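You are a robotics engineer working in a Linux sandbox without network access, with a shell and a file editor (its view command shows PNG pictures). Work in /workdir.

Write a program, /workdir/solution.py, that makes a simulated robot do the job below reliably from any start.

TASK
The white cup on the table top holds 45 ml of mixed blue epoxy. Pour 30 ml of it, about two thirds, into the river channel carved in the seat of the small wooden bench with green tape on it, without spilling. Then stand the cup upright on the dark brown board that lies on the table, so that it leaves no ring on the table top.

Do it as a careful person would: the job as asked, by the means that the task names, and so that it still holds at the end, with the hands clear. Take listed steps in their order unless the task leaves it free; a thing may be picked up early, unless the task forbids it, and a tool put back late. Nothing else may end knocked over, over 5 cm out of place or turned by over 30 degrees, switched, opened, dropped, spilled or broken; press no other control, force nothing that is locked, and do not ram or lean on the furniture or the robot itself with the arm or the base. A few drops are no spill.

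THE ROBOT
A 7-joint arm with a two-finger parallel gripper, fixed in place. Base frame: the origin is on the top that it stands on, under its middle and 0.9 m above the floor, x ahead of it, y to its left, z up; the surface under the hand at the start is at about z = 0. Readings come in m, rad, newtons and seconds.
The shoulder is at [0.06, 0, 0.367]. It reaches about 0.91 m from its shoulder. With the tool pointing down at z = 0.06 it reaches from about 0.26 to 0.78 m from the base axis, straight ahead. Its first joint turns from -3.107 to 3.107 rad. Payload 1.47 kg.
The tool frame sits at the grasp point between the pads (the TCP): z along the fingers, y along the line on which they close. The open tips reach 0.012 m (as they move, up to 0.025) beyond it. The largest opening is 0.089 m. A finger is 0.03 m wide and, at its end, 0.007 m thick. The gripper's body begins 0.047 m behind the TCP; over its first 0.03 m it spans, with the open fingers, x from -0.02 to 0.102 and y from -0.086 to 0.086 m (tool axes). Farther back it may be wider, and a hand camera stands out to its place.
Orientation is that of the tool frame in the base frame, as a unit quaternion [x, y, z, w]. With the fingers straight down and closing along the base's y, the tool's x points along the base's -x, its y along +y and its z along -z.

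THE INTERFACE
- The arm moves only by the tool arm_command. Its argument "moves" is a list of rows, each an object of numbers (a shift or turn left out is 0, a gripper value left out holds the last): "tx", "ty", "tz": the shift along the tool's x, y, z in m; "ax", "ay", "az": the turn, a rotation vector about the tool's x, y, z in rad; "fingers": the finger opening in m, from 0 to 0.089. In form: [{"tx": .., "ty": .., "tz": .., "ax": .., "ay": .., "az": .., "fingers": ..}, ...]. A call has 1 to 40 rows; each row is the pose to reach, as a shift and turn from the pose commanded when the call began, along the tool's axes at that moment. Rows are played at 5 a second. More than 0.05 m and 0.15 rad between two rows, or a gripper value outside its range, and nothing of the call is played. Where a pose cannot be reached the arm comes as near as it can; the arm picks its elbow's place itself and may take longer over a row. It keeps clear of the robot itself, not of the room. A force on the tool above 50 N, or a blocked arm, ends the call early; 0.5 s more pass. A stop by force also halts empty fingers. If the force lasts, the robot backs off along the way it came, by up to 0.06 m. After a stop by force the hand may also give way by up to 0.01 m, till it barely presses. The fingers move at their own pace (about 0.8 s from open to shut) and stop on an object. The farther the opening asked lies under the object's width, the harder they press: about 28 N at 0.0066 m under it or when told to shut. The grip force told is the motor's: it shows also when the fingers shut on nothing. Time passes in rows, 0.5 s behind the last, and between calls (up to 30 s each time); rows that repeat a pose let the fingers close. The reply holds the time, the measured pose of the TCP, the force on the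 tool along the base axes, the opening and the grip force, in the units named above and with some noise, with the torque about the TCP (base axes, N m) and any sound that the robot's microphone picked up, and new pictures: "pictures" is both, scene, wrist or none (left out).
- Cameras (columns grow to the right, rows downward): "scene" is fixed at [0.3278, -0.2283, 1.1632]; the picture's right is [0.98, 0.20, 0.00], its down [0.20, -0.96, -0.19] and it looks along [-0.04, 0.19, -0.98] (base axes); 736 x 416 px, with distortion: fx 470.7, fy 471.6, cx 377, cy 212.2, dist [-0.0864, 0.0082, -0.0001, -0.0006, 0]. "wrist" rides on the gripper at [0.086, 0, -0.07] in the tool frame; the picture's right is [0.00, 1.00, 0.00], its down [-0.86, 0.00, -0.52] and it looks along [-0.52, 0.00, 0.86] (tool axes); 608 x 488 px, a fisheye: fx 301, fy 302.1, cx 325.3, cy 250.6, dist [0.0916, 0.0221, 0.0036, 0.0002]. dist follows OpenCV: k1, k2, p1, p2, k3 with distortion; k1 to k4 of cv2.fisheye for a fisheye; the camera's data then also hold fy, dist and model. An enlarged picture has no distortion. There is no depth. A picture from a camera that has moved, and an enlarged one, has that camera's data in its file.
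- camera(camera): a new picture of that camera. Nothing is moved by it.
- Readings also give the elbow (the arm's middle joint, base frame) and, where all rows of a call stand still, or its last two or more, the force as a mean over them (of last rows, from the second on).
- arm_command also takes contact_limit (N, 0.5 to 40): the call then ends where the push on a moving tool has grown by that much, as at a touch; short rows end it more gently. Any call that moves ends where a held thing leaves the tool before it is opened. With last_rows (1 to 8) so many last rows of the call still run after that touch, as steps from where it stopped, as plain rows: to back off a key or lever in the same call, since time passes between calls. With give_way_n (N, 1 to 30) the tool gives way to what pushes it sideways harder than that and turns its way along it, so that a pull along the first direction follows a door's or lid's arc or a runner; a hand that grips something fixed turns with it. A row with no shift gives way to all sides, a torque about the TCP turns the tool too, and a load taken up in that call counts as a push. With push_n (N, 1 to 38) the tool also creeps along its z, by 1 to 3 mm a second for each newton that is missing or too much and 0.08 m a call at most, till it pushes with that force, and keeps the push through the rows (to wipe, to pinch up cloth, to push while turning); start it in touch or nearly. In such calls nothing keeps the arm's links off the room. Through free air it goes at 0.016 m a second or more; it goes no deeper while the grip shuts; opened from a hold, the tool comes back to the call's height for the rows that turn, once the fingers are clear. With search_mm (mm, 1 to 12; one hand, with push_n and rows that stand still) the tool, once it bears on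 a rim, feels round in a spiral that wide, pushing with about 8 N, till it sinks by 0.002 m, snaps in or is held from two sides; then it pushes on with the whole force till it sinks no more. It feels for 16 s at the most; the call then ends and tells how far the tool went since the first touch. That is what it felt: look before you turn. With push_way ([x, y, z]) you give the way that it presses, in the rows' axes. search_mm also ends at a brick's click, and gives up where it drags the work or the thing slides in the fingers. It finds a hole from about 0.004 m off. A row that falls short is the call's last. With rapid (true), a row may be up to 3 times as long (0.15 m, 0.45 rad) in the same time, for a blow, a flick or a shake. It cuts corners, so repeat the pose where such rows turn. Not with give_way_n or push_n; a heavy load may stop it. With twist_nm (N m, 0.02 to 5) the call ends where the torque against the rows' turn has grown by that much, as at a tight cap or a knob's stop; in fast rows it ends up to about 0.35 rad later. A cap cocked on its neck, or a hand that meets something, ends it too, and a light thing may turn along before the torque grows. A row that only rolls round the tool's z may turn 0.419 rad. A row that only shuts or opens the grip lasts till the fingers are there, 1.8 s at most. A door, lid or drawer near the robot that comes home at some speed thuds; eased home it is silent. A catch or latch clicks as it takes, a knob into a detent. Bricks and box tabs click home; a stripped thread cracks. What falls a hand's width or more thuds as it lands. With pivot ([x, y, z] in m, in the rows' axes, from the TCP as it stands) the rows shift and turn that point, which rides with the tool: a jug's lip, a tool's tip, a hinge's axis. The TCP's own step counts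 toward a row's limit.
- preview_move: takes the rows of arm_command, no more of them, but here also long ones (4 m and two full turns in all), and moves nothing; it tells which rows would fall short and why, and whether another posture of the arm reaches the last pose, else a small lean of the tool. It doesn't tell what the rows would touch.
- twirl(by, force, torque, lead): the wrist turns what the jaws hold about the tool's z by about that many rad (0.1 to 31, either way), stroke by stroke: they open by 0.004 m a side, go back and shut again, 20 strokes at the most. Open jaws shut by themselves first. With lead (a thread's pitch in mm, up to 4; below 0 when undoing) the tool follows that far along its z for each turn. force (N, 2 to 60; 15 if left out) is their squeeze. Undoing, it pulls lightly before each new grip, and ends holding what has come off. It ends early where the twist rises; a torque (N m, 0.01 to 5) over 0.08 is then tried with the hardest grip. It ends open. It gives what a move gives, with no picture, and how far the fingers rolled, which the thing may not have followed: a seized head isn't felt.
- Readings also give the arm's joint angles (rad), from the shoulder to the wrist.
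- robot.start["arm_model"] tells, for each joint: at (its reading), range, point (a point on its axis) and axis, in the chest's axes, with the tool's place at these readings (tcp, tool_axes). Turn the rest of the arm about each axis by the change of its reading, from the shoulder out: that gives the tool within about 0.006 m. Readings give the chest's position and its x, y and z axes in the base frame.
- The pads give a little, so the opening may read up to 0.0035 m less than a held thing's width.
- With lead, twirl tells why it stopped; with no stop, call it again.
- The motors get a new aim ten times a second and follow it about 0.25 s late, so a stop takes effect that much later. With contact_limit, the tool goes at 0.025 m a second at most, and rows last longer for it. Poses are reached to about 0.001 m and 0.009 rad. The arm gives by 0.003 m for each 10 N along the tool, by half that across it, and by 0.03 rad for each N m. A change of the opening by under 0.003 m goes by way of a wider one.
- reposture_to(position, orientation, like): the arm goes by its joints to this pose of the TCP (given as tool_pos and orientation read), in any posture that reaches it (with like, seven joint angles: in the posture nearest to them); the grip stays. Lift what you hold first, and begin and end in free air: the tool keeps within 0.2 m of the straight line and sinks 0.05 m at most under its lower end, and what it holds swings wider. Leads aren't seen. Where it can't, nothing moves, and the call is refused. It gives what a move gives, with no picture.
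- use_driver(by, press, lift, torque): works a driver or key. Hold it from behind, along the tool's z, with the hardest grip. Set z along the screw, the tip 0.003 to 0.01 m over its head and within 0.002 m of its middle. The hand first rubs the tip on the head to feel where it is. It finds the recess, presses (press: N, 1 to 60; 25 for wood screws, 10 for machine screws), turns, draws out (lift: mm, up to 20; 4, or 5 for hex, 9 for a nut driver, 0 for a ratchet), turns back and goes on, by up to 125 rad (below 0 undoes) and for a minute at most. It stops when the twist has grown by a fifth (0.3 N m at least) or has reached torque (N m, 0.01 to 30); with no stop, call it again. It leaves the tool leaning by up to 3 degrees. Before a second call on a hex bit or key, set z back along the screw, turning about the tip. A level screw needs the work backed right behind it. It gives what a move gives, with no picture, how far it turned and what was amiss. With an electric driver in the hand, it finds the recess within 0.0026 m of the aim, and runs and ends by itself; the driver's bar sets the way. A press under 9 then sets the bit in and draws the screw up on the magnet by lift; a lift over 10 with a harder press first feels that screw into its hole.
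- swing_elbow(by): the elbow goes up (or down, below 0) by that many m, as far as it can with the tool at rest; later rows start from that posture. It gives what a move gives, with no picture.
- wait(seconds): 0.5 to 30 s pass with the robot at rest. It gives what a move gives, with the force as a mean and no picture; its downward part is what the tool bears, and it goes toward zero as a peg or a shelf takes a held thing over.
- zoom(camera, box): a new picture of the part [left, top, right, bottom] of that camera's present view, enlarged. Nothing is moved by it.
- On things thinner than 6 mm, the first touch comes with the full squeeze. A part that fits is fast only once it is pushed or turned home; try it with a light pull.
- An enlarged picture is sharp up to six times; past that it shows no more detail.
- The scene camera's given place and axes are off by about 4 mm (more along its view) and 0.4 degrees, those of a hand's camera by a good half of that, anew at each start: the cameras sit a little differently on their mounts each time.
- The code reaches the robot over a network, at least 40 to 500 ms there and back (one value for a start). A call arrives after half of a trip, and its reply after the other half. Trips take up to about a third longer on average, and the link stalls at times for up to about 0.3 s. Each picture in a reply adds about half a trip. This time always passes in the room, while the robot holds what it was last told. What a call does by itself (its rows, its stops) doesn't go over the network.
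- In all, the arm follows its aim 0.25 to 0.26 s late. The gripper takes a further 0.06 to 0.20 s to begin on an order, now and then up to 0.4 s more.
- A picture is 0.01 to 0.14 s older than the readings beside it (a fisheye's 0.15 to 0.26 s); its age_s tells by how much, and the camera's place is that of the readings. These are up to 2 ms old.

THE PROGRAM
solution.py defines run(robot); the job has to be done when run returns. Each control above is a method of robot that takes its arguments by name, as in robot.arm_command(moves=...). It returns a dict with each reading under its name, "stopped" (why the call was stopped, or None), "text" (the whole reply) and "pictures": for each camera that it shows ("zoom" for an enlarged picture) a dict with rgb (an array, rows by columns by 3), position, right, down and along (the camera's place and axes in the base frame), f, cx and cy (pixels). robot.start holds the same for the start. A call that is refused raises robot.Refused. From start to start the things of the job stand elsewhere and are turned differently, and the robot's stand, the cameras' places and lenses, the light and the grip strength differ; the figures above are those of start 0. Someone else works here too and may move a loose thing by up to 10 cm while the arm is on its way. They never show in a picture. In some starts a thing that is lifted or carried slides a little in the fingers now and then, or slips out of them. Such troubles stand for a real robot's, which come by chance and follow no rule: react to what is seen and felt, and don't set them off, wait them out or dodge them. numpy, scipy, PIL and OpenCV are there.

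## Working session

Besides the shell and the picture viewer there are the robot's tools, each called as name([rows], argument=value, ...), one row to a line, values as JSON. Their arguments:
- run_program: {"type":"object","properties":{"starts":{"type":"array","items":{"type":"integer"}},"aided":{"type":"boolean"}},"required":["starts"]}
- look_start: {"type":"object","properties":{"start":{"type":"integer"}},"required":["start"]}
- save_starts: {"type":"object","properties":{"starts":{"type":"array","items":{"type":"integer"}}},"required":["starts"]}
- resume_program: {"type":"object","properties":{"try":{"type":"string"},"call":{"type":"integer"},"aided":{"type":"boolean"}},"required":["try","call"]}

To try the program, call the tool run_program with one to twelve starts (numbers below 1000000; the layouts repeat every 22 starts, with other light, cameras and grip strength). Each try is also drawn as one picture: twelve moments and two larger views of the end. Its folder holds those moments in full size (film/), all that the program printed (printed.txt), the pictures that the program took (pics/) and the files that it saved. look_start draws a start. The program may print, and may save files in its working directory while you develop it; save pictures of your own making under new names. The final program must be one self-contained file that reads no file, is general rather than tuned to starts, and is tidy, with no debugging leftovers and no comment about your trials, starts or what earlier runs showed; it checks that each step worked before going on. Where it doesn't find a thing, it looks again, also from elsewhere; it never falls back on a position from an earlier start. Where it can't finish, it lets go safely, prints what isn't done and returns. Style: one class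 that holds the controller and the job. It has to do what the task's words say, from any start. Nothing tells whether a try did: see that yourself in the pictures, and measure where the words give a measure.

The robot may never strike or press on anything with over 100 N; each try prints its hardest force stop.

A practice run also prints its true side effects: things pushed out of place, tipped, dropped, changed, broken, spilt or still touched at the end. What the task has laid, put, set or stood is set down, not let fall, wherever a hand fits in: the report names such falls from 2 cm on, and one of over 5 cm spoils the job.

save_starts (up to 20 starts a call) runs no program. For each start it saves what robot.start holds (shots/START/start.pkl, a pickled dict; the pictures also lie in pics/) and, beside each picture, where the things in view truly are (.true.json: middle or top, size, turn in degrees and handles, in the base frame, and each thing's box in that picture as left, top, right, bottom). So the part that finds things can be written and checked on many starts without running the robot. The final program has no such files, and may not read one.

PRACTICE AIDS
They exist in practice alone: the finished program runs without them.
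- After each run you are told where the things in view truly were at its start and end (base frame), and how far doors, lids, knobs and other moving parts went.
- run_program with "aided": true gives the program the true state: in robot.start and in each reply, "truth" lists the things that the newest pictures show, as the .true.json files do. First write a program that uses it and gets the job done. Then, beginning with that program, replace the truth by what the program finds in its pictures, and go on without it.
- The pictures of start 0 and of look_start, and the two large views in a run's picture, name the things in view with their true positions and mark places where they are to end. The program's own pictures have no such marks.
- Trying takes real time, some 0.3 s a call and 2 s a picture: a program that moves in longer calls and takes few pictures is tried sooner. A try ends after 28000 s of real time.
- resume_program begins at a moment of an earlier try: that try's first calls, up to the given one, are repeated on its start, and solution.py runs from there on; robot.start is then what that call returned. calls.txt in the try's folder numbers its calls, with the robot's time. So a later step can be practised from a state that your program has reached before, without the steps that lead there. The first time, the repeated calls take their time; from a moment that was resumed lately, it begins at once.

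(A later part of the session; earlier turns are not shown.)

```bash
cd /workdir; ls; ls src dev runs; cat build.sh; wc -l src/*; cat runs/022_start12/say.txt
```

```text
build.sh
dev
out
pics
runs
shots
solution.py
src
start0
dev:
base.py
cam.py
exp_pour1.py
h1.py
kin.py
lib.py
mont.py
t1.py
t10.py
t11.py
t12.py
t13.py
t14.py
t15.py
t16.py
t17.py
t18.py
t19.py
t2.py
t20.py
t21.py
t22.py
t23.py
t24.py
t25.py
t3.py
t4.py
t5.py
t6.py
t7.py
t8.py
t9.py
tile.py
tp.py
x1.py
x2.py
x3.py
x4.py
x5.py
x6.py
x7.py
x8.py
x9.py

runs:
003_start0
004_start9
005_start11
006_start5
007_start5
008_start5
009_start5
010_start9
011_start3
012_start3
013_start3
014_start1
014_start3
014_start5
014_start9
015_start0
015_start18
015_start5
016_start0
016_start1
016_start10
016_start11
016_start12
016_start2
016_start3
016_start4
016_start6
016_start7
016_start8
016_start9
017_start0
017_start12
017_start2
017_start6
018_start0
018_start1
018_start10
018_start12
018_start13
018_start14
018_start15
018_start6
019_start16
019_start17
019_start18
019_start19
019_start2
019_start20
019_start21
019_start3
019_start4
019_start5
019_start7
019_start8
020_start0
020_start10
020_start12
020_start14
020_start20
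020_start22
020_start23
020_start24
020_start25
020_start4
020_start6
020_start8
021_start2
021_start21
021_start3
021_start4
021_start5
021_start8
022_start1
022_start12
022_start2
022_start3
022_start4
022_start5

src:
a_head.py
b_geom.py
c_fine.py
c_vision.py
d_class.py
e_plan.py
f_job.py
#!/bin/bash
# build.sh [dev file ...]
cd /workdir; cat src/a_head.py src/b_geom.py src/c_vision.py src/c_fine.py src/d_class.py src/e_plan.py src/f_job.py "$@" > solution.py; python3 -B -c "import solution"
   82 src/a_head.py
  261 src/b_geom.py
  189 src/c_fine.py
  216 src/c_vision.py
  277 src/d_class.py
  169 src/e_plan.py
  266 src/f_job.py
 1460 total
[  2    0.0] look_round ('cup', 'bench', 'board') lost set() off [-0.5] | gap 0.0888 f 0.1 | cup [-0.4 -0.9  0. ] bench 2.5 4.7 -0.5 board 0.6 1.2 -0.5
[  3   14.9] above total 1.27 cost 0.24 pitch 45 facing -168 dq [ 0.04 -0.   -0.07  0.    0.03 -0.02 -0.02] | gap 0.0888 f 0.0 | cup [-0.4 -0.9  0. ] bench 2.5 4.7 -0.5 board 0.6 1.2 -0.5
[  5   14.9] look_round ('cup', 'bench', 'board') lost set() off [-0.5 -0.6] | gap 0.0888 f 0.0 | cup [ 0. -3.  0.] bench 3.1 2.7 -0.5 board 0.7 1.0 -0.5
[  8   24.3] centre_cup | gap 0.0888 f 0.0 | cup [ 0.8  0.3 -0. ] bench 3.1 2.7 -0.5 board 0.7 1.0 -0.5
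[ 11   30.2] gauge 46.41 full 0.00 hold [-14.6  -0.8  64.4] up [ 0.705 -0.002 -0.709] sq -9.0 | gap 0.0888 f 0.1 | held [1.6 0.  0. ] tilt 0.0/0 bench 3.1 2.7 -0.5 board 0.7 1.0 -0.5
[ 13   35.8] grip 0.0720 | gap 0.0747 f 7.6 | cup [2.6 1.  0. ] bench 3.1 2.7 -0.5 board 0.7 1.0 -0.5
[ 15   35.8] gauge 45.86 full 0.00 hold [-17.5  -0.2  67.5] up [ 0.709  0.003 -0.705] sq 5.1 | gap 0.0747 f 7.6 | held [2.  0.4 0. ] tilt 0.0/0 bench 3.1 2.7 -0.5 board 0.7 1.0 -0.5
[ 19   42.7] gauge 47.13 full 0.00 hold [-18.   -0.2  67.4] up [ 0.706  0.004 -0.708] sq 5.2 | gap 0.0744 f 6.4 | held [ 1.2  0.  -0.1] tilt 0.3/0 bench 3.1 2.7 -0.5 board 0.7 1.0 -0.5
[ 21   42.7] look_round ('bench',) lost set() off [-0.5 -0.6 -0.5] | gap 0.0744 f 6.4 | held [ 1.2  0.  -0.1] tilt 0.3/0 bench 2.6 3.2 -0.3 board 0.7 1.0 -0.5
[ 24   55.2] recovered | gap 0.0729 f 3.6 | held [3.4 3.  0. ] tilt 0.2/6 bench 2.6 3.2 -0.3 board 0.7 1.0 -0.5
[ 26   55.2] gauge 49.65 full 0.00 hold [-22.5  -0.6  65.5] up [ 0.768  0.003 -0.641] sq 5.0 | gap 0.0729 f 3.6 | held [ 2.1  0.7 -0. ] tilt 5.1/6 bench 2.6 3.2 -0.3 board 0.7 1.0 -0.5
[ 27   58.5] grip 0.0689 | gap 0.0704 f 6.8 | held [2.  1.6 0.8] tilt 5.2/6 bench 2.6 3.2 -0.3 board 0.7 1.0 -0.5
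[ 29   58.5] gauge 50.15 full 0.00 hold [-22.5  -0.5  66.9] up [ 0.762  0.003 -0.648] sq 7.9 | gap 0.0704 f 6.8 | held [ 1.9  1.6 -0.5] tilt 4.7/6 bench 2.6 3.2 -0.3 board 0.7 1.0 -0.5
[ 31   58.5] look_round ('bench',) lost set() off [-0.5 -0.6 -0.5] | gap 0.0704 f 6.8 | held [ 1.9  1.6 -0.5] tilt 4.7/6 bench 2.6 3.2 -0.3 board 0.7 1.0 -0.5
[ 33   69.2] grip 0.0658 | gap 0.0652 f 0.1 | held [  96.3 -146.8  267.4] tilt 0.2/81 bench 2.6 3.2 -0.3 board 0.7 1.0 -0.5
[ 33   69.2] recovered | gap 0.0652 f 0.1 | cup [-134.4  -80.    13. ] bench 2.6 3.2 -0.3 board 0.7 1.0 -0.5
[ 34   71.4] grip 0.0890 | gap 0.0889 f 0.2 | cup [-134.4  -80.    13. ] bench 2.6 3.2 -0.3 board 0.7 1.0 -0.5
[ 38   75.9] look_round ('cup', 'bench', 'board') lost set() off [-0.5 -0.6 -0.5 -1.9] | gap 0.0889 f 0.0 | cup [-43.3 -53.6  13. ] bench 2.6 3.2 -0.3 board 2.4 0.5 -0.5
[ 39   89.9] above total 1.21 cost 0.20 pitch 45 facing -128 dq [ 0.06 -0.01 -0.07  0.    0.02 -0.02 -0.01] | gap 0.0889 f 0.1 | cup [-43.3 -53.6  13. ] bench 2.6 3.2 -0.3 board 2.4 0.5 -0.5
[ 41   89.9] look_round ('cup', 'bench', 'board') lost set() off [-0.5 -0.6 -0.5 -1.9 -0.5] | gap 0.0889 f 0.1 | cup [-44.4 -69.1  13. ] bench 1.6 1.7 -0.5 board 1.5 0.6 -0.5
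[ 44   98.3] recovered | gap 0.0889 f 0.1 | cup [-44.4 -69.1  13. ] bench 1.6 1.7 -0.5 board 1.5 0.6 -0.5
[ 45  101.8] grip 0.0890 | gap 0.0889 f 0.1 | cup [-44.4 -69.1  13. ] bench 1.6 1.7 -0.5 board 1.5 0.6 -0.5
[ 49  107.2] look_round ('cup', 'bench', 'board') lost set() off [-0.5 -0.6 -0.5 -1.9 -0.5 -1.1 -1.2] | gap 0.0889 f 0.0 | cup [-42.7 -68.6  13. ] bench 1.6 2.2 -0.5 board 1.3 0.5 -0.5
[ 50  120.0] above total 1.18 cost 0.17 pitch 45 facing -129 dq [ 0.07 -0.01 -0.09 -0.    0.03 -0.02 -0.02] | gap 0.0889 f 0.1 | cup [-42.7 -68.6  13. ] bench 1.6 2.2 -0.5 board 1.3 0.5 -0.5
[ 52  120.0] look_round ('cup', 'bench', 'board') lost set() off [-0.5 -0.6 -0.5 -1.9 -0.5 -1.1 -1.2 -0.6] | gap 0.0889 f 0.1 | cup [-42.2 -70.7  13. ] bench 1.6 2.7 -0.3 board 1.4 0.6 -0.5
[ 55  130.5] recovered | gap 0.0889 f 0.0 | cup [-42.2 -70.7  13. ] bench 1.6 2.7 -0.3 board 1.4 0.6 -0.5
[ 56  133.8] grip 0.0890 | gap 0.0889 f 0.1 | cup [-42.2 -70.7  13. ] bench 1.6 2.7 -0.3 board 1.4 0.6 -0.5
[ 60  139.3] look_round ('cup', 'bench', 'board') lost set() off [-0.5 -0.6 -0.5 -1.9 -0.5 -1.1 -1.2 -0.6 -0.9 -1.1] | gap 0.0889 f 0.0 | cup [-42.5 -68.6  13. ] bench 1.6 2.7 -0.3 board 1.9 0.4 -0.5
[ 61  151.2] above total 1.18 cost 0.17 pitch 45 facing -129 dq [-0.03  0.    0.04  0.   -0.01  0.01  0.01] | gap 0.0889 f 0.0 | cup [-42.5 -68.6  13. ] bench 1.6 2.7 -0.3 board 1.9 0.4 -0.5
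[ 63  151.2] look_round ('cup', 'bench', 'board') lost set() off [-0.5 -0.6 -0.5 -1.9 -0.5 -1.1 -1.2 -0.6 -0.9 -1.1 -1.2] | gap 0.0889 f 0.0 | cup [-43.8 -68.9  13. ] bench 1.6 2.2 -0.5 board 1.3 0.2 -0.5
[ 66  159.9] recovered | gap 0.0889 f 0.0 | cup [-43.8 -68.9  13. ] bench 1.6 2.2 -0.5 board 1.3 0.2 -0.5
[ 67  163.2] grip 0.0890 | gap 0.0889 f 0.1 | cup [-43.8 -68.9  13. ] bench 1.6 2.2 -0.5 board 1.3 0.2 -0.5
[ 71  168.7] look_round ('cup', 'bench', 'board') lost set() off [-0.5 -0.6 -0.5 -1.9 -0.5 -1.1 -1.2 -0.6 -0.9 -1.1 -1.2 -1.5 -0.8] | gap 0.0889 f 0.0 | cup [-43. -69.  13.] bench 1.6 3.2 -0.5 board 1.4 0.7 -0.5
[ 72  181.2] above total 1.18 cost 0.17 pitch 45 facing -129 dq [ 0.    0.   -0.   -0.01 -0.    0.   -0.  ] | gap 0.0889 f 0.0 | cup [-43. -69.  13.] bench 1.6 3.2 -0.5 board 1.4 0.7 -0.5
[ 74  181.2] look_round ('cup', 'bench', 'board') lost set() off [-0.5 -0.6 -0.5 -1.9 -0.5 -1.1 -1.2 -0.6 -0.9 -1.1 -1.2 -1.5 -0.8 -1.2] | gap 0.0889 f 0.0 | cup [-44.6 -68.9  13. ] bench 1.6 2.7 -0.3 board 1.9 0.6 -0.5
[ 77  191.5] recovered | gap 0.0889 f 0.1 | cup [-44.6 -68.9  13. ] bench 1.6 2.7 -0.3 board 1.9 0.6 -0.5
[ 78  194.8] grip 0.0890 | gap 0.0889 f 0.1 | cup [-44.6 -68.9  13. ] bench 1.6 2.7 -0.3 board 1.9 0.6 -0.5
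[ 80  200.3] end | gap 0.0889 f 0.0 | cup [-44.6 -68.9  13. ] bench 1.6 2.7 -0.3 board 1.9 0.6 -0.5
```

```bash
cd /workdir; cat src/a_head.py src/b_geom.py src/d_class.py
```

```text
"""Pour 30 ml of epoxy into the bench's river channel, then stand the cup on the dark board."""

from contextlib import suppress

import cv2
import numpy as np
from scipy import fft, ndimage
from scipy.optimize import least_squares
from scipy.spatial.transform import Rotation, Slerp

# Lengths are in m, angles in rad and volumes in ml. A place on the table is (x, y, yaw).
UP = np.array([0.0, 0.0, 1.0])
DEG = np.pi / 180

# The cup. Its frame has the origin under the middle of its foot and z along its axis.
CUP_HEIGHT, RIM_RADIUS, FOOT_RADIUS, TAPER = 0.094, 0.0436, 0.028, 0.16
FULL_ML, POUR_ML = 45.0, 30.0
# Height and radius of the epoxy's surface in the full cup, and how they change with each ml.
POOL_FULL, POOL_PER_ML = np.array([0.02, 0.02955]), np.array([0.000385, 0.000058])
# Edges (+) and plain bands (-) on the rim: tenths of a mm inside its outer edge, and a weight.
RIM_EDGES = ((0, 0.5), (24, 0.5), (38, -0.4), (48, 0.4), (62, -0.4))

# The bench and the board. Their frames have the origin in the middle and x along the length.
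SEAT_HALF, SEAT_HEIGHT = np.array([0.148, 0.072]), 0.2
CHANNEL = np.array([(-0.126, -0.071), (-0.104, -0.041), (-0.076, -0.019), (-0.041, -0.003),
                    (-0.002, 0.007), (0.029, -0.004), (0.054, -0.028), (0.074, -0.051),
                    (0.089, -0.071)])
CHANNEL_HALF, CHANNEL_DEPTH = 0.018, 0.0095
BOARD_HALF, BOARD_HEIGHT = np.array([0.177, 0.0365]), 0.019

# The grip: the pads' upper edges meet the cup's wall well below the rim, which would crack.
GRIP_HEIGHT = 0.071
GRIP_IN_TOOL = np.array([0.015, 0.0, 0.007])
OPEN, SHUT = 0.089, 0.072
PAD_EDGE = np.linspace((0.015, 0, -0.02), (0.015, 0, 0.016), 37)
# Where the cup slides to a narrower part, the fingers close by TIGHTEN, their least step that does
# not open them first. The cup is soft, and cracks when it is pressed in by over MOST_SQUEEZE.
TIGHTEN, MOST_SQUEEZE = 0.0031, 0.009
STANDOFF = 0.075
CARRY_HEIGHT = 0.255
CLEAR_HEIGHT = 0.355

# The pour: the tilt at which so many ml stay in the cup after a dwell of so many seconds.
LEFT_ML = (6, 11, 15, 20, 26, 33, 45)
TILTS = np.array([83.5, 80.7, 78.6, 76.5, 74.3, 72, 68]) * DEG
DWELL = 8
# The cup is tipped over one finger, so that its weight does not twist it between the pads.
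POUR_SIDE = 80 * DEG
AIM_TILT, DRIP_TILT, LAST_TILT = 45 * DEG, 55 * DEG, 83 * DEG
TOLERANCE_ML = 2.5

# The robot as rows of balls: (joint, from, to, radius), from the shoulder with all joints at zero.
LINKS = (
    (0, (0, 0, -0.22), (0, 0, 0), 0.06),
    (1, (0, 0.085, 0), (0, 0.085, 0.12), 0.05),
    (2, (0, 0, 0.13), (0.0525, 0, 0.293), 0.055),
    (2, (0.0525, -0.07, 0.293), (0.0525, -0.07, 0.293), 0.055),
    (3, (-0.025, -0.07, 0.37), (-0.025, -0.07, 0.37), 0.05),
    (3, (-0.025, 0, 0.37), (-0.025, 0, 0.48), 0.05),
    (4, (-0.025, -0.04, 0.53), (-0.025, -0.065, 0.58), 0.036),
    (5, (-0.025, -0.055, 0.6355), (-0.025, 0.012, 0.6355), 0.048),
    (5, (-0.063, 0, 0.63), (-0.063, 0, 0.63), 0.05),
    (5, (-0.101, 0, 0.625), (-0.101, 0, 0.72), 0.049),
)
# The hand as balls in the tool frame: (x, y, z, radius).
HAND = np.array([(0, 0, -0.08, 0.04), (0, 0, -0.12, 0.044), (0.086, 0, -0.075, 0.027),
                 (0.06, 0, -0.11, 0.025)]
                + [(0, side * y, z, r) for side in (-1, 1) for y, z, r in
                   ((0.046, 0.002, 0.017), (0.054, -0.025, 0.02), (0.066, -0.052, 0.022),
                    (0.05, -0.08, 0.022))])
CUP_BALLS = np.array([(0, 0, 0.034, 0.034), (0, 0, 0.066, 0.04)]
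                     + [(r * np.cos(a), r * np.sin(a), z, 0.002)
                        for r, z in ((FOOT_RADIUS, 0.002), (RIM_RADIUS, CUP_HEIGHT))
                        for a in np.arange(8) * np.pi / 4])
CUP_OUTLINE = np.vstack([CUP_BALLS, (0, 0, CUP_HEIGHT, 0.037)])
# The robot's own stand: a plate (middle, half sizes, top) and a mast with a box on top.
PLATE = ((-0.012, 0.04, 0.0), (0.14, 0.172), 0.1)
MAST = (-0.107, 0.169)
STRAIGHT_ELBOW, WRIST_LENGTH, WRIST_REACH = 0.4, 0.247, 0.72

# The space over the table in which other things may lie, as a grid of cells.
ROOM_CORNER, ROOM_CELL, ROOM_SHAPE = np.array([-0.4, -1.0, 0.005]), 0.0125, (124, 161, 20)


# ---------------------------------------------------------------- geometry

def wrap(angle):
    return (angle + np.pi) % (2 * np.pi) - np.pi


def heading(angle):
    """Level unit vectors at these angles from x."""
    angle = np.asarray(angle, float)
    return np.stack([np.cos(angle), np.sin(angle), np.zeros_like(angle)], -1)


def turn(vectors):
    """Rotation matrices of an array of rotation vectors."""
    vectors = np.asarray(vectors, float)
    return Rotation.from_rotvec(vectors.reshape(-1, 3)).as_matrix().reshape(*vectors.shape, 3)


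def about_z(angle):
    return turn(np.asarray(angle, float)[..., None] * UP)


def rotate(matrices, vectors):
    return (matrices @ np.asarray(vectors)[..., None])[..., 0]


def on_thing(place, local, height):
    """Base frame points of points (x, y) in the frame of a thing at this place."""
    c, s = np.cos(place[2]), np.sin(place[2])
    x, y = np.asarray(local)[..., 0], np.asarray(local)[..., 1]
    return np.stack([place[0] + c * x - s * y, place[1] + s * x + c * y, height + 0 * x], -1)


def in_thing(place, points):
    """The x and y of base frame points in the frame of a thing at this place."""
    c, s = np.cos(place[2]), np.sin(place[2])
    dx, dy = points[..., 0] - place[0], points[..., 1] - place[1]
    return c * dx + s * dy, c * dy - s * dx


def box_distance(points, place, half, top):
    """Signed distance from a box that stands on the table."""
    x, y = in_thing(place, points)
    out = np.stack([abs(x) - half[0], abs(y) - half[1], points[..., 2] - top])
    return np.sqrt((np.maximum(out, 0) ** 2).sum(0)) + np.minimum(out.max(0), 0)


def post_distance(points, middle, radius, bottom, top):
    """Signed distance from an upright cylinder."""
    side = np.hypot(points[..., 0] - middle[0], points[..., 1] - middle[1]) - radius
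    end = np.maximum(points[..., 2] - top, bottom - points[..., 2])
    return np.hypot(np.maximum(side, 0), np.maximum(end, 0)) + np.minimum(np.maximum(side, end), 0)


def steps(reach, step):
    return np.arange(-round(reach / step), round(reach / step) + 1) * step


def grid(half, step):
    """Points (x, y) that cover a rectangle about the origin, as rows by columns by 2."""
    return np.stack(np.meshgrid(steps(half[0], step), steps(half[1], step)), -1)


def ring(radius, height, count=48):
    return radius * heading(np.arange(count) * 2 * np.pi / count) + height * UP


def outline(half):
    """Points (x, y) round a rectangle about the origin, and the outward normal at each."""
    points, normals = [], []
    for normal in np.array([(1, 0), (0, 1), (-1, 0), (0, -1)]):
        along = abs(normal[::-1])
        points.append(normal * half + steps(half @ along - 0.006, 0.006)[:, None] * along)
        normals.append(normal + 0 * points[-1])
    return np.vstack(points), np.vstack(normals)


def pool_of(volume):
    """Height and radius of the epoxy's surface in the upright cup."""
    return POOL_FULL + POOL_PER_ML * (volume - FULL_ML)


def along_channel(share):
    """Point and direction of the channel's middle line, at a share of its length."""
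    run = np.r_[0, np.cumsum(np.linalg.norm(np.diff(CHANNEL, axis=0), axis=1))]

    def point(s):
        return np.stack([np.interp(s, run / run[-1], column) for column in CHANNEL.T], -1)

    way = point(share + 0.04) - point(share - 0.04)
    return point(share), np.arctan2(way[..., 1], way[..., 0])


def along_board(board, point):
    """The spot for a cup, on the middle line of the board's top, that is nearest to a point."""
    return on_thing(board, (np.clip(in_thing(board, point)[0], -0.14, 0.14), 0), BOARD_HEIGHT)


def channel_distance(local):
    """Distance of points of the seat from the channel's middle line."""
    offsets, runs = local[..., None, :] - CHANNEL[:-1], np.diff(CHANNEL, axis=0)
    share = np.clip((offsets * runs).sum(-1) / (runs ** 2).sum(-1), 0, 1)
    return np.linalg.norm(offsets - share[..., None] * runs, axis=-1).min(-1)


def shortfall(value, enough):
    """0 where a margin is enough, rising to 1 where it is nil."""
    return np.maximum(1 - value / enough, 0) ** 2


# ---------------------------------------------------------------- the arm's kinematics

def link_frames(arm, joints):
    """For rows of joint angles: each link's rotation and shift, and the joints' axes and points."""
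    rotation = np.broadcast_to(np.eye(3), (len(joints), 3, 3))
    shift = np.zeros((len(joints), 3))
    frames, axes, points = [], [], []
    for axis, point, angle in zip(arm["axes"], arm["points"], joints.T):
        axes.append(rotation @ axis)
        points.append(rotation @ point + shift)
        cross = np.cross(np.eye(3), axis)
        angle = angle[:, None, None]
        rotation = rotation @ (np.eye(3) + np.sin(angle) * cross
                               + (1 - np.cos(angle)) * (cross @ cross))
        shift = points[-1] - rotation @ point
        frames.append((rotation, shift))
    return frames, np.stack(axes, 1), np.stack(points, 1)


def read_arm(start):
    """The arm's axes, tool and balls with all joints at zero, in the base frame."""
    model = start["arm_model"]
    axes = np.array(model["axis"])
    chest = np.array(start["chest position"])
    arm = {"axes": axes / np.linalg.norm(axes, axis=1, keepdims=True),
           "points": np.array(model["point"]) + chest}
    frames, axes, points = link_frames(arm, -np.array([model["at"]]))
    rotation, shift = frames[-1][0][0], frames[-1][1][0]
    tool = Rotation.from_matrix(np.array(model["tool_axes"]).T).as_matrix()
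    balls = np.array([(joint, *(points[0, 0] + middle), radius) for joint, a, b, radius in LINKS
                      for middle in np.linspace(a, b, 1 + int(np.ceil(
                          np.linalg.norm(np.subtract(a, b)) / 0.055)))])
    return {"axes": axes[0], "points": points[0], "limits": np.array(model["range"]),
            "tcp": rotation @ (model["tcp"] + chest) + shift, "tool": rotation @ tool,
            "owner": balls[:, 0].astype(int), "balls": balls[:, 1:]}


def tool_pose(arm, joints):
    rotation, shift = link_frames(arm, joints)[0][-1]
    return rotation @ arm["tcp"] + shift, rotation @ arm["tool"]


def step_toward(arm, joints, position, orientation, damping=1e-5):
    """The least joint motion toward tool poses, as the arm makes it, and the error before it."""
    frames, axes, points = link_frames(arm, joints)
    rotation, shift = frames[-1]
    tcp = rotation @ arm["tcp"] + shift
    off = orientation @ (rotation @ arm["tool"]).transpose(0, 2, 1)
    twist = np.stack([off[:, 2, 1] - off[:, 1, 2], off[:, 0, 2] - off[:, 2, 0],
                      off[:, 1, 0] - off[:, 0, 1]], 1) / 2
    angle = np.arctan2(np.linalg.norm(twist, axis=1), (np.trace(off, axis1=1, axis2=2) - 1) / 2)
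    twist *= (angle / np.maximum(np.sin(angle), 1e-9))[:, None]
    error = np.concatenate([position - tcp, twist], 1)
    effect = np.concatenate([np.cross(axes, tcp[:, None] - points), axes], 2)
    normal = effect.transpose(0, 2, 1) @ effect + damping * np.eye(6)
    motion = (effect @ np.linalg.solve(normal, error[..., None]))[..., 0]
    return np.clip(motion, -0.4, 0.4), np.linalg.norm(error[:, :3], axis=1) + 0.15 * angle


def body_balls(arm, joints, hand):
    """Middles of the links' balls, then of the hand's, for rows of joint angles; and the radii."""
    frames = link_frames(arm, joints)[0]
    in_zero = np.vstack([arm["balls"][:, :3], arm["tcp"] + hand[:, :3] @ arm["tool"].T])
    owner = np.r_[arm["owner"], np.full(len(hand), 6)]
    middles = [in_zero[owner == joint] @ rotation.transpose(0, 2, 1) + shift[:, None]
               for joint, (rotation, shift) in enumerate(frames)]
    return np.concatenate(middles, 1), np.r_[arm["balls"][:, 3], hand[:, 3]]


# ---------------------------------------------------------------- poses of the cup and the tool
# A hold is the tool's (position, orientation) in the cup's frame. A path is (positions,
# orientations), with one row for each candidate and one column for each step.

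def hold_at(pitch):
    """The hold with the fingers pointing this far below level and the camera above the cup."""
    c, s = np.cos(pitch), np.sin(pitch)
    orientation = np.array([[s, 0, c], [0, -1, 0], [c, 0, -s]])
    return GRIP_HEIGHT * UP - orientation @ GRIP_IN_TOOL, orientation


def width_at(hold):
    """The cup's width between the pads' upper edges, before they press it in."""
    edge = hold[0] + PAD_EDGE @ hold[1].T
    return 2 * np.sqrt(((FOOT_RADIUS + TAPER * edge[:, 2]) ** 2 - edge[:, 0] ** 2).max())


def tool_for(hold, foot, attitude):
    return foot + attitude @ hold[0], attitude @ hold[1]


def hand_with_cup(hold, balls=CUP_BALLS):
    return np.vstack([HAND, np.column_stack([(balls[:, :3] - hold[0]) @ hold[1], balls[:, 3]])])


def join(*paths):
    return tuple(np.concatenate(parts, 1) for parts in zip(*paths))


def backward(path):
    return path[0][:, ::-1], path[1][:, ::-1]


def lift_path(hold, foot, facing, heights):
    """The upright cup, at each of these heights over its foot's place."""
    feet = foot[:, None] * (1, 1, 0) + np.asarray(heights)[:, None] * UP
    return tool_for(hold, feet, about_z(facing[:, None] + 0 * feet[..., 0]))


def leave_path(hold, foot, facing):
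    """The open hand, from round the standing cup, back along its fingers and then up."""
    position, orientation = tool_for(hold, foot, about_z(facing))
    back = position[:, None] - orientation[:, None, :, 2] * np.linspace(0, STANDOFF, 3)[:, None]
    rise = np.linspace(0, 1, 6)[1:, None] * (CLEAR_HEIGHT - back[:, -1:, 2:]) * UP
    positions = np.concatenate([back, back[:, -1:] + rise], 1)
    return positions, np.repeat(orientation[:, None], positions.shape[1], 1)


def carry_path(hold, shoulder, foot, facing, to_foot, to_facing, steps=14):
    """The upright cup, on an arc round the robot from one place to each of some others."""
    share = np.linspace(0, 1, steps + 1)[1:]

    def polar(point):
        x, y = point[..., 0] - shoulder[0], point[..., 1] - shoulder[1]
        return np.hypot(x, y), np.arctan2(y, x)

    def blend(a, b):
        return a + (b - a)[:, None] * share

    (radius, bearing), (to_radius, to_bearing) = polar(foot), polar(to_foot)
    bearings = blend(bearing, to_bearing)
    across = wrap(facing - bearing)
    facings = bearings + blend(across, across + wrap(to_facing - to_bearing - across))
    feet = (shoulder * (1, 1, 0) + blend(radius, to_radius)[..., None] * heading(bearings)
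            + blend(foot[2], to_foot[:, 2])[..., None] * UP)
    return tool_for(hold, feet, about_z(facings))


def tilt_path(hold, target, way, facing, tilts):
    """The cup tipped toward `way` by each tilt, its lip over the target and as low as is safe."""
    tilts = np.asarray(tilts, float)
    attitude = (turn(heading(way + np.pi / 2)[:, None] * tilts[:, None])
                @ about_z(facing)[:, None])
    lip = RIM_RADIUS * heading(way - facing) + CUP_HEIGHT * UP
    balls = np.vstack([np.column_stack([hold[0] + HAND[:, :3] @ hold[1].T, HAND[:, 3]]), CUP_BALLS])
    lowest = (attitude[..., 2, :] @ balls[:, :3].T - balls[:, 3]).min(-1)
    gap = np.interp(tilts, (0, 50 * DEG), (CARRY_HEIGHT - SEAT_HEIGHT, 0.018))
    foot = target[:, None] - rotate(attitude, lip[:, None])
    foot[..., 2] = SEAT_HEIGHT + gap - lowest
    return tool_for(hold, foot, attitude)


# ---------------------------------------------------------------- the controller and the job

class CupUnclear(RuntimeError):
    """The hand's camera could not measure the cup."""


class EpoxyJob:
    """Moves the arm, looks, plans and does the job.

    A step that fails raises RuntimeError and is tried again; a thing that can't be found from
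    anywhere raises LookupError and ends the job.
    """

    def __init__(self, robot):
        self.robot = robot
        self.arm = read_arm(robot.start)
        self.read(robot.start)
        self.cup = self.bench = self.board = None
        self.lost = {"cup", "bench", "board"}
        self.seen_full, self.seen_free = np.zeros((2, *ROOM_SHAPE), bool)
        self.clutter = np.ones(ROOM_SHAPE)
        self.camera_offsets, self.scene_shift = [], np.zeros(3)
        self.opening = OPEN
        self.hold = self.rim_mark = self.pose_bias = None
        self.volume, self.full_reading = FULL_ML, None
        self.poured = self.on_board = False

    # ------------------------------------------------------------ moving

    def read(self, reply):
        self.reply = reply
        self.position = np.array(reply["tool_pos"], float)
        self.orientation = Rotation.from_quat(reply["orientation"]).as_matrix()
        self.joints = np.array(reply["joint angles"], float)

    def play(self, positions, orientations, **options):
        """One call that passes through these poses, a row for each."""
        shifts = (positions - self.position) @ self.orientation
        turns = Rotation.from_matrix(self.orientation.T @ orientations).as_rotvec()
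        rows = [dict(zip(("tx", "ty", "tz", "ax", "ay", "az"), map(float, row)))
                for row in np.hstack([shifts, turns])]
        self.read(self.robot.arm_command(moves=rows, **options))
        return self.reply["stopped"]

    def try_move(self, path, stride=0.035, swing=0.1, **options):
        """Follow a path with eased starts and stops. Gives the reason if it ends early."""
        positions = np.vstack([self.position, np.reshape(path[0], (-1, 3))])
        turns = Rotation.from_matrix(np.vstack([[self.orientation], np.reshape(path[1], (-1, 3, 3))]))
        lengths = np.maximum(np.linalg.norm(np.diff(positions, axis=0), axis=1) / stride,
                             (turns[:-1].inv() * turns[1:]).magnitude() / swing)
        run = np.r_[0, np.cumsum(lengths + 1e-6)]
        ends = np.linspace(0, run[-1], 1 + int(np.ceil(run[-1] / 36)))
        for begin, end in zip(ends, ends[1:]):
            count = int(np.ceil(end - begin)) + 3
            pace = np.minimum(np.minimum(np.arange(count), np.arange(count)[::-1]) + 1, 3)
            at = np.minimum(begin + (end - begin) * np.cumsum(pace) / pace.sum(), end)
            stopped = self.play(np.stack([np.interp(at, run, axis) for axis in positions.T], 1),
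                                Slerp(run, turns)(at).as_matrix(), **options)
            if stopped:
                return stopped
        if np.linalg.norm(self.position - positions[-1]) > 0.015:
            return "it fell short of its goal"
        return None

    def move(self, path, **options):
        """Follow a path to its end, with the cup still in the fingers if it was there."""
        stopped = self.try_move(path, **options)
        self.check_grip()
        if stopped:
            raise RuntimeError(f"the arm stopped: {stopped}")

    def grip(self, opening):
        self.opening = opening
        self.read(self.robot.arm_command(moves=[{"fingers": opening}] * 5))

    def pause(self, seconds):
        self.read(self.robot.wait(seconds=seconds))

    def check_grip(self):
        """Tighten a grip that has gone slack, and make sure that the cup is still there."""
        if self.hold is None:
            return
        if self.reply["grip_force"] < 2.5:
            self.grip(self.opening - TIGHTEN)
        if self.reply["grip_force"] < 1.5:
            self.hold = None
            raise RuntimeError("the cup is not in the fingers")

    def cup_pose(self):
        """Foot and attitude of the cup in the hand."""
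        attitude = self.orientation @ self.hold[1].T
        return self.position - attitude @ self.hold[0], attitude

    def carrying(self):
        """Foot and facing of the upright cup in the hand."""
        foot, attitude = self.cup_pose()
        return foot, np.arctan2(-attitude[0, 1], attitude[1, 1])

    def hand(self):
        return HAND if self.hold is None else hand_with_cup(self.hold)

    # ------------------------------------------------------------ looking

    def look(self, camera, box=None):
        """A view from this camera, or an enlarged part of it."""
        if box is None:
            picture = self.robot.camera(camera=camera)["pictures"][camera]
        else:
            picture = self.robot.zoom(camera=camera, box=box)["pictures"]["zoom"]
        hand = HAND if self.hold is None else hand_with_cup(self.hold, CUP_OUTLINE)
        middles, radii = body_balls(self.arm, self.joints[None], hand)
        view = make_view(picture, middles[0], radii)
        if camera == "scene":
            view["position"] += self.scene_shift
        else:
            if box is None and self.hold is None:
                self.camera_offsets.append(finger_offset(view, self.position, self.orientation))
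            view["position"] -= np.median(self.camera_offsets or [0]) * self.orientation[:, 1]
        return view

    def look_closer(self, view, points):
        box = box_round(view, points)
        if box is None:
            raise RuntimeError("the cup is out of the hand camera's sight")
        return self.look("wrist", box)

    def support(self, point):
        """The height of what lies under a point: the seat, the board or the table top."""
        for place, half, top in ((self.bench, SEAT_HALF, SEAT_HEIGHT), (self.board, BOARD_HALF, BOARD_HEIGHT)):
            if place is not None and box_distance(point, place, half, 1) < 0:
                return top
        return 0.0

    def find(self, name, view):
        """The place of the bench, the board or the standing cup in a view, or None."""
        if name == "cup":
            spots = [spot_cup(view, self.volume, base) for base in (0.0, BOARD_HEIGHT, SEAT_HEIGHT)]
            spots = [(score, foot) for score, foot in spots
                     if foot is not None and abs(foot[2] - self.support(foot)) < 0.001]
            return max(spots, key=lambda spot: spot[0], default=(0, None))[1]
        spot, fit = (spot_bench, fit_bench) if name == "bench" else (spot_board, fit_board)
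        for guess in (spot(view), getattr(self, name)):
            place = None if guess is None else fit(view, guess, 70)
            if place is not None:
                return place
        return None

    def look_round(self, *names):
        """Bring these things' places and the clutter up to date, as far as they show from here."""
        views = [self.look("scene"), self.look("wrist")]
        for name in sorted(names):
            place, near = (self.find(name, view) for view in views)
            if place is None or name == "cup" and near is not None:
                place = near
            elif name == "board" and near is not None and np.linalg.norm((near - place)[:2]) < 0.03:
                # The hand's camera is the truer one, so the scene camera's place is drawn toward it.
                shift = 0.6 * (near - place) * (1, 1, 0)
                place, self.scene_shift = place + shift, self.scene_shift + shift
            if place is not None:
                setattr(self, name, place)
                self.lost.discard(name)
        self.map_clutter(views)

    def map_clutter(self, views):
        """A cell counts as full where it seemed so in some view, and no view saw through it."""
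        cells = ROOM_CORNER + ROOM_CELL * np.moveaxis(np.indices(ROOM_SHAPE), 0, -1)
        flat = cells.reshape(ROOM_SHAPE[0], -1, 3)
        for view in views:
            seen = visible(view, flat).reshape(ROOM_SHAPE)
            heights = sample(view, clutter_heights(view, self.board), flat).reshape(ROOM_SHAPE)
            self.seen_full |= seen & (heights > cells[..., 2])
            self.seen_free |= seen & (heights <= cells[..., 2])
        if self.hold is None and self.cup is not None:
            self.seen_free |= post_distance(cells, self.cup, RIM_RADIUS + 0.005, 0, 1) < 0
        full = self.seen_full & ~self.seen_free
        if full.any():
            self.clutter = ndimage.distance_transform_edt(~full) * ROOM_CELL

    def survey(self, *names):
        """Look for these things, and swing the arm round to look again while any is missing."""
        self.look_round(*names)
        shoulder = self.arm["points"][0] * (1, 1, 0)
        for bearing in (0.8, 0.0, -0.8, -1.5, 1.5):
            missing = self.lost.intersection(names)
            if not missing:
                return
            turns = about_z(np.linspace(0, bearing - np.arctan2(*(self.position - shoulder)[1::-1]), 12))
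            path = (shoulder + turns @ (self.position - shoulder))[None], (turns @ self.orientation)[None]
            if np.isfinite(self.follow(self.joints, path, self.hand())[1][0]):
                self.move(path)
                self.look_round(*missing)
        if self.lost.intersection(names):
            raise LookupError("found no " + " and no ".join(sorted(self.lost.intersection(names))))

    def centre_cup(self):
        """The standing cup's place, from the edge of its epoxy or, if that is hidden, from its rim."""
        view = self.look("wrist")
        foot = self.find("cup", view)
        if foot is not None:
            level, radius = pool_of(self.volume)
            close = self.look_closer(view, foot + ring(radius + 0.015, level))
            sights = trace_pool(close, foot + level * UP, np.eye(3), radius, 0.001)
            shift = fit_circle(close["position"], sights, foot + level * UP, radius, 40)
        if foot is None or shift is None:
            foot = self.cup
            sights = trace_rim(view, foot + CUP_HEIGHT * UP, np.eye(3))
            shift = fit_circle(view["position"], sights, foot + CUP_HEIGHT * UP, RIM_RADIUS, 60)
        if shift is None:
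            raise RuntimeError("the cup does not show where it stood")
        return foot + shift

    def gauge_cup(self, base=None):
        """Measure how the upright cup sits in the hand. Gives the reading of its content.

        With the height of a base on which it stands, the measure's own error is learnt.
        """
        foot, attitude = self.cup_pose()
        level, radius = pool_of(self.volume)
        view = self.look("wrist")
        rim = trace_rim(view, foot + CUP_HEIGHT * attitude[:, 2], attitude)
        middle = pool_middle(view, foot + level * attitude[:, 2], self.volume)
        close = self.look_closer(view, middle + ring(0.04, 0))
        pool = trace_pool(close, middle, about_z(self.carrying()[1]), radius, 0.005)
        if min(len(rim), len(pool)) >= 50:
            foot, attitude, reading, share = fit_cup(view["position"], rim, pool, foot, attitude, self.volume)
            if share > 0.5:
                if base is not None:
                    mouth = foot + CUP_HEIGHT * attitude[:, 2]
                    upright = about_z(np.arctan2(-attitude[0, 1], attitude[1, 1]))
                    self.pose_bias = (np.r_[mouth[:2], base] - foot) @ attitude, attitude.T @ upright
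                foot, attitude = foot + attitude @ self.pose_bias[0], attitude @ self.pose_bias[1]
                self.hold = (self.position - foot) @ attitude, attitude.T @ self.orientation
                self.rim_mark = self.mark_rim(view)
                return reading
        raise CupUnclear("the cup does not show clearly between the fingers")

    def check_hold(self):
        """Gauge the held cup, and grip it closer if it has slid to where it is narrower."""
        reading = self.gauge_cup()
        squeeze = width_at(self.hold) - self.reply["finger_gap"]
        if self.reply["grip_force"] < 5 and squeeze + TIGHTEN < MOST_SQUEEZE:
            self.grip(self.opening - TIGHTEN)
            reading = self.gauge_cup()
        return reading

    def mark_rim(self, view):
        """Where a view puts the middle of the rim, in the held cup's frame; NaN if it is unclear."""
        foot, attitude = self.cup_pose()
        mouth = foot + CUP_HEIGHT * attitude[:, 2]
        rim = on_plane(view["position"], trace_rim(view, mouth, attitude), mouth, attitude[:, 2]) @ attitude
        if len(rim) < 50:
            return np.full(2, np.nan)
        return least_squares(lambda x: np.linalg.norm((rim[:, :2] - x[:2]) / x[2:], axis=1) - 1,
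                             (0, 0, RIM_RADIUS, RIM_RADIUS), loss="soft_l1", f_scale=0.005, x_scale=0.001).x[:2]

    def sits_still(self, view):
        """Whether the cup sits in the hand as it did when it was last gauged."""
        return np.linalg.norm(self.mark_rim(view) - self.rim_mark) < 0.003

    def check_board(self):
        """The board's place anew, from what shows round the cup. It stays if too little is in sight."""
        hidden = True
        for camera, least in (("wrist", 14), ("scene", 25)):
            view = self.look(camera)
            if self.hold is None:
                view = make_view(view, self.cup + CUP_OUTLINE[:, :3], CUP_OUTLINE[:, 3])
            place = fit_board(view, self.board, least)
            if place is not None:
                self.board = place
                return
            edge = on_thing(self.board, outline(BOARD_HALF)[0][None], BOARD_HEIGHT)
            hidden &= visible(view, edge).sum() < 2 * least
        if not hidden:
            self.lost.add("board")
            raise RuntimeError("the board does not show under the cup")
```

```bash
cd /workdir; cat src/f_job.py
```

```text
    # ------------------------------------------------------------ taking the cup

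    def go_above_cup(self):
        """Bring the open hand above the cup in a posture that suits the whole job; gives the plan."""
        for plan in self.plan_grasps():
            positions, orientations = leave_path(hold_at(plan["pitch"]), self.cup[None],
                                                 np.array([plan["facing"]]))
            try:
                self.read(self.robot.reposture_to(
                    position=positions[0, -1].tolist(), like=plan["above"].tolist(),
                    orientation=Rotation.from_matrix(orientations[0, -1]).as_quat().tolist()))
            except self.robot.Refused:
                continue
            if not self.reply["stopped"] and abs(self.joints - plan["above"]).max() < 0.5:
                return plan
        raise RuntimeError("found no way to take the cup")

    def take_cup(self):
        self.lost.add("cup")
        self.survey("cup", "bench", "board")
        plan = self.go_above_cup()
        hold, facing = hold_at(plan["pitch"]), np.array([plan["facing"]])
        planned = self.cup
        self.look_round("cup", "bench", "board")
        path = backward(leave_path(hold, self.cup[None], facing))
        if (np.linalg.norm(self.cup - planned) > 0.04
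                or self.follow(self.joints, path, HAND, self.cup)[1][0] > plan["cost"] + 0.6):
            raise RuntimeError("the way down to the cup has changed")
        self.move((path[0][0, :-2], path[1][0, :-2]))

        planned, self.cup = self.cup, self.centre_cup()
        if np.linalg.norm(self.cup - planned) > 0.025:
            raise RuntimeError("the cup has been moved")
        path = backward(leave_path(hold, self.cup[None], facing))
        self.move((path[0][0, -3:], path[1][0, -3:]), stride=0.005, contact_limit=4)
        self.close_on_cup(hold, facing[0])

        foot = self.carrying()[0]
        self.move(lift_path(self.hold, foot[None], facing, [self.cup[2] + 0.02]), stride=0.006)
        self.move(lift_path(self.hold, foot[None], facing, [CARRY_HEIGHT]), stride=0.03)

    def close_on_cup(self, hold, facing):
        """With the open fingers round the cup: set them true, and grip it lightly."""
        self.hold = hold
        try:
            self.gauge_cup(self.cup[2])
            self.cup = self.cup_pose()[0]
        finally:
            self.hold = None
        self.move(tool_for(hold, self.cup, about_z(facing)), stride=0.003)
        self.grip(SHUT)
        if self.reply["grip_force"] < 3:
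            raise RuntimeError("the fingers missed the cup")
        self.hold, self.on_board = hold, False
        self.gauge_cup(self.cup[2])

    # ------------------------------------------------------------ pouring

    def excess(self):
        return self.volume - (FULL_ML - POUR_ML)

    def carry(self, foot, facing):
        self.move(carry_path(self.hold, self.arm["points"][0], *self.carrying(),
                             foot[None], np.array([facing])), stride=0.03)

    def go_over_bench(self):
        """Carry the cup to where it can be tipped over the channel; gives that way to pour."""
        self.check_hold()
        self.survey("bench")
        options = self.pour_options(self.joints, self.hold, *self.carrying())
        if not options:
            self.stand_cup()
            raise RuntimeError("the channel is out of reach with this grip")
        option = next((option for option in options[:4] if self.place_options(
            option["upright"], self.hold, option["foot"], option["facing"], coarse=True)), options[0])
        planned = self.bench
        self.carry(option["foot"], option["facing"])
        self.look_round("bench")
        if np.linalg.norm(self.bench[:2] - planned[:2]) > 0.025:
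            raise RuntimeError("the bench has been moved")
        return option

    def measure_content(self):
        """Hold the cup truly upright and read what is in it. The full cup sets the scale."""
        for _ in range(4):
            self.pause(2)
            reading = self.check_hold()
            if self.cup_pose()[1][2, 2] > np.cos(1.5 * DEG):
                self.full_reading = self.full_reading or reading
                self.volume = FULL_ML * reading / self.full_reading
                return
            foot, facing = self.carrying()
            self.move(tool_for(self.hold, foot, about_z(facing)), swing=0.05)
        raise RuntimeError("the cup does not stay upright in the fingers")

    def tilt(self, option, start, end, swing):
        """Tip the cup from one tilt to another, with its lip over the channel all the way."""
        target = on_thing(self.bench, along_channel(option["share"])[0], SEAT_HEIGHT)
        self.move(tilt_path(self.hold, target[None], np.array([option["way"]]),
                            np.array([option["facing"]]), np.linspace(start, end, 8)[1:]),
                  stride=0.02, swing=swing)

    def take_aim(self, view):
        """With the cup half tipped, the channel shows beyond its lip: find it anew."""
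        place = fit_bench(view, self.bench, 40)
        if place is None:
            self.lost.add("bench")
            raise RuntimeError("the channel does not show under the cup")
        self.bench = place

    def pour_once(self, option, deepest):
        """Tip the cup by stages and stand it up again. Breaks off where it slides in the fingers."""
        tilt = AIM_TILT
        self.tilt(option, 0, tilt, 0.08)
        onset = np.interp(self.volume, LEFT_ML, TILTS) - 4 * DEG
        for goal, swing, dwell in ((onset, 0.05, 0.5), (deepest - 2 * DEG, 0.005, 2), (deepest, 0.005, DWELL)):
            view = self.look("wrist")
            if not self.sits_still(view):
                break
            if tilt == AIM_TILT:
                self.take_aim(view)
            self.volume = min(self.volume, np.interp(-goal, -TILTS, LEFT_ML))
            self.tilt(option, tilt, goal, swing)
            self.pause(dwell)
            tilt = goal
        if tilt > onset:
            self.tilt(option, tilt, DRIP_TILT, 0.05)
            self.pause(1.5)
        self.tilt(option, DRIP_TILT if tilt > onset else tilt, 0, 0.08)
        return tilt == deepest

    def pour(self):
        """Pour to the tilt that leaves a third in the cup, measure, and pour again if need be."""
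        option = self.go_over_bench()
        self.measure_content()
        deepest = aimed = np.interp(FULL_ML - POUR_ML, LEFT_ML, TILTS)
        for _ in range(6):
            if self.excess() < TOLERANCE_ML:
                self.poured = True
                return
            whole = self.pour_once(option, deepest)
            self.measure_content()
            if whole:
                lag = aimed - np.interp(self.volume, LEFT_ML, TILTS)
                deepest = min(deepest + np.clip(0.7 * lag, 0, 2 * DEG), LAST_TILT)
        raise RuntimeError("the pour did not come to its measure")

    # ------------------------------------------------------------ setting the cup down

    def stand_cup(self):
        """Stand the cup on the board, let go, and see that it stands there."""
        self.survey("board")
        options = self.place_options(self.joints, self.hold, *self.carrying())
        if not options:
            raise RuntimeError("the board is out of reach")
        over, facing = options[0]["foot"], np.array([options[0]["facing"]])
        planned = self.board
        self.carry(over, facing[0])
        self.look_round("board")
        if np.linalg.norm(self.board[:2] - planned[:2]) > 0.025:
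            raise RuntimeError("the board has been moved")
        for height in (0.04, 0.02):
            spot = along_board(self.board, over)
            self.move(lift_path(self.hold, spot[None], facing, [BOARD_HEIGHT + height]), stride=0.03)
            with suppress(CupUnclear):
                self.check_hold()
            self.check_board()
        self.set_down(along_board(self.board, over), facing)
        self.cup = self.centre_cup()
        self.check_board()
        self.withdraw()
        if box_distance(self.cup, self.board, BOARD_HALF, 1) > 0.004 - FOOT_RADIUS:
            raise RuntimeError("the cup is not wholly on the board")
        self.on_board = True

    def set_down(self, spot, facing):
        """Lower the cup until it is felt to stand on the spot, open, and draw the fingers back."""
        self.move(lift_path(self.hold, spot[None], facing, [spot[2] + 0.012]), stride=0.005)
        for _ in range(4):
            touched = self.try_move(lift_path(self.hold, spot[None], facing, [spot[2] - 0.01]),
                                    stride=0.0015, contact_limit=1.5)
            if touched and self.cup_pose()[0][2] < spot[2] + 0.007:
                self.cup, self.hold = np.r_[self.cup_pose()[0][:2], spot[2]], None
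                self.grip(OPEN)
                self.move((self.position - STANDOFF * self.orientation[:, 2], self.orientation), stride=0.01)
                return
            self.check_grip()
        raise RuntimeError("the cup found no footing")

    def put_back(self):
        """Stand the cup where it was taken from."""
        facings = np.arange(0, 360, 15) * DEG
        costs = self.standing_costs(self.joints, self.hold, *self.carrying(),
                                    np.tile(self.cup, (len(facings), 1)), facings)
        if not np.isfinite(costs.min()):
            raise RuntimeError("the cup's first place is out of reach")
        facing = facings[[costs.argmin()]]
        self.carry(np.r_[self.cup[:2], CARRY_HEIGHT], facing[0])
        self.move(lift_path(self.hold, self.cup[None], facing, [self.cup[2] + 0.04]), stride=0.03)
        self.set_down(self.cup, facing)
        self.withdraw()

    def withdraw(self):
        rise = max(CLEAR_HEIGHT - self.position[2], 0)
        self.try_move((self.position + rise * UP, self.orientation))

    # ------------------------------------------------------------ the whole job

    def attempt(self, step):
        """Do a step, and recover if it fails. Gives the trouble, or None."""
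        try:
            step()
            return None
        except (RuntimeError, LookupError, self.robot.Refused) as trouble:
            print(f"Trouble: {trouble}.")
            for remedy in (self.right_cup, self.clear_hand):
                with suppress(RuntimeError, self.robot.Refused):
                    remedy()
            return trouble

    def right_cup(self):
        """Bring a held cup upright at the carrying height."""
        if self.hold is not None:
            foot, attitude = self.cup_pose()
            mouth = foot + CUP_HEIGHT * attitude[:, 2]
            self.move(tool_for(self.hold, np.r_[mouth[:2], CARRY_HEIGHT], about_z(self.carrying()[1])),
                      stride=0.02, swing=0.06)
            self.pause(1)

    def clear_hand(self):
        """Open an empty hand and draw it back and up."""
        if self.hold is None:
            self.grip(OPEN)
            if self.position[2] < CLEAR_HEIGHT - 0.01 and self.orientation[2, 2] < 0:
                self.try_move((self.position - STANDOFF * self.orientation[:, 2], self.orientation), stride=0.01)
            self.withdraw()

    def finish(self):
        """Do what is left of the job."""
        if self.hold is None:
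            self.take_cup()
        if not self.poured:
            self.pour()
        self.stand_cup()

    def run(self):
        troubles = []
        while len(troubles) < 10:
            trouble = self.attempt(self.finish)
            troubles.append(str(trouble))
            if trouble is None or isinstance(trouble, LookupError) or troubles.count(str(trouble)) > 3:
                break
            if troubles.count(str(trouble)) == 2 and not self.poured and self.hold is not None:
                self.attempt(self.stand_cup)  # The next attempt then begins with a fresh grip.
        for step in (self.stand_cup, self.put_back, self.put_back):
            if self.hold is not None:
                self.attempt(step)
        gone = FULL_ML - self.volume
        print(f"Poured about {gone:.0f} ml into the channel." if self.poured and abs(gone - POUR_ML) < 5 else
              f"Not done: {POUR_ML:.0f} ml were to be poured; about {gone:.0f} ml have left the cup.")
        print("The cup stands on the board." if self.on_board else "Not done: the cup is not on the board.")


def run(robot):
    EpoxyJob(robot).run()
```

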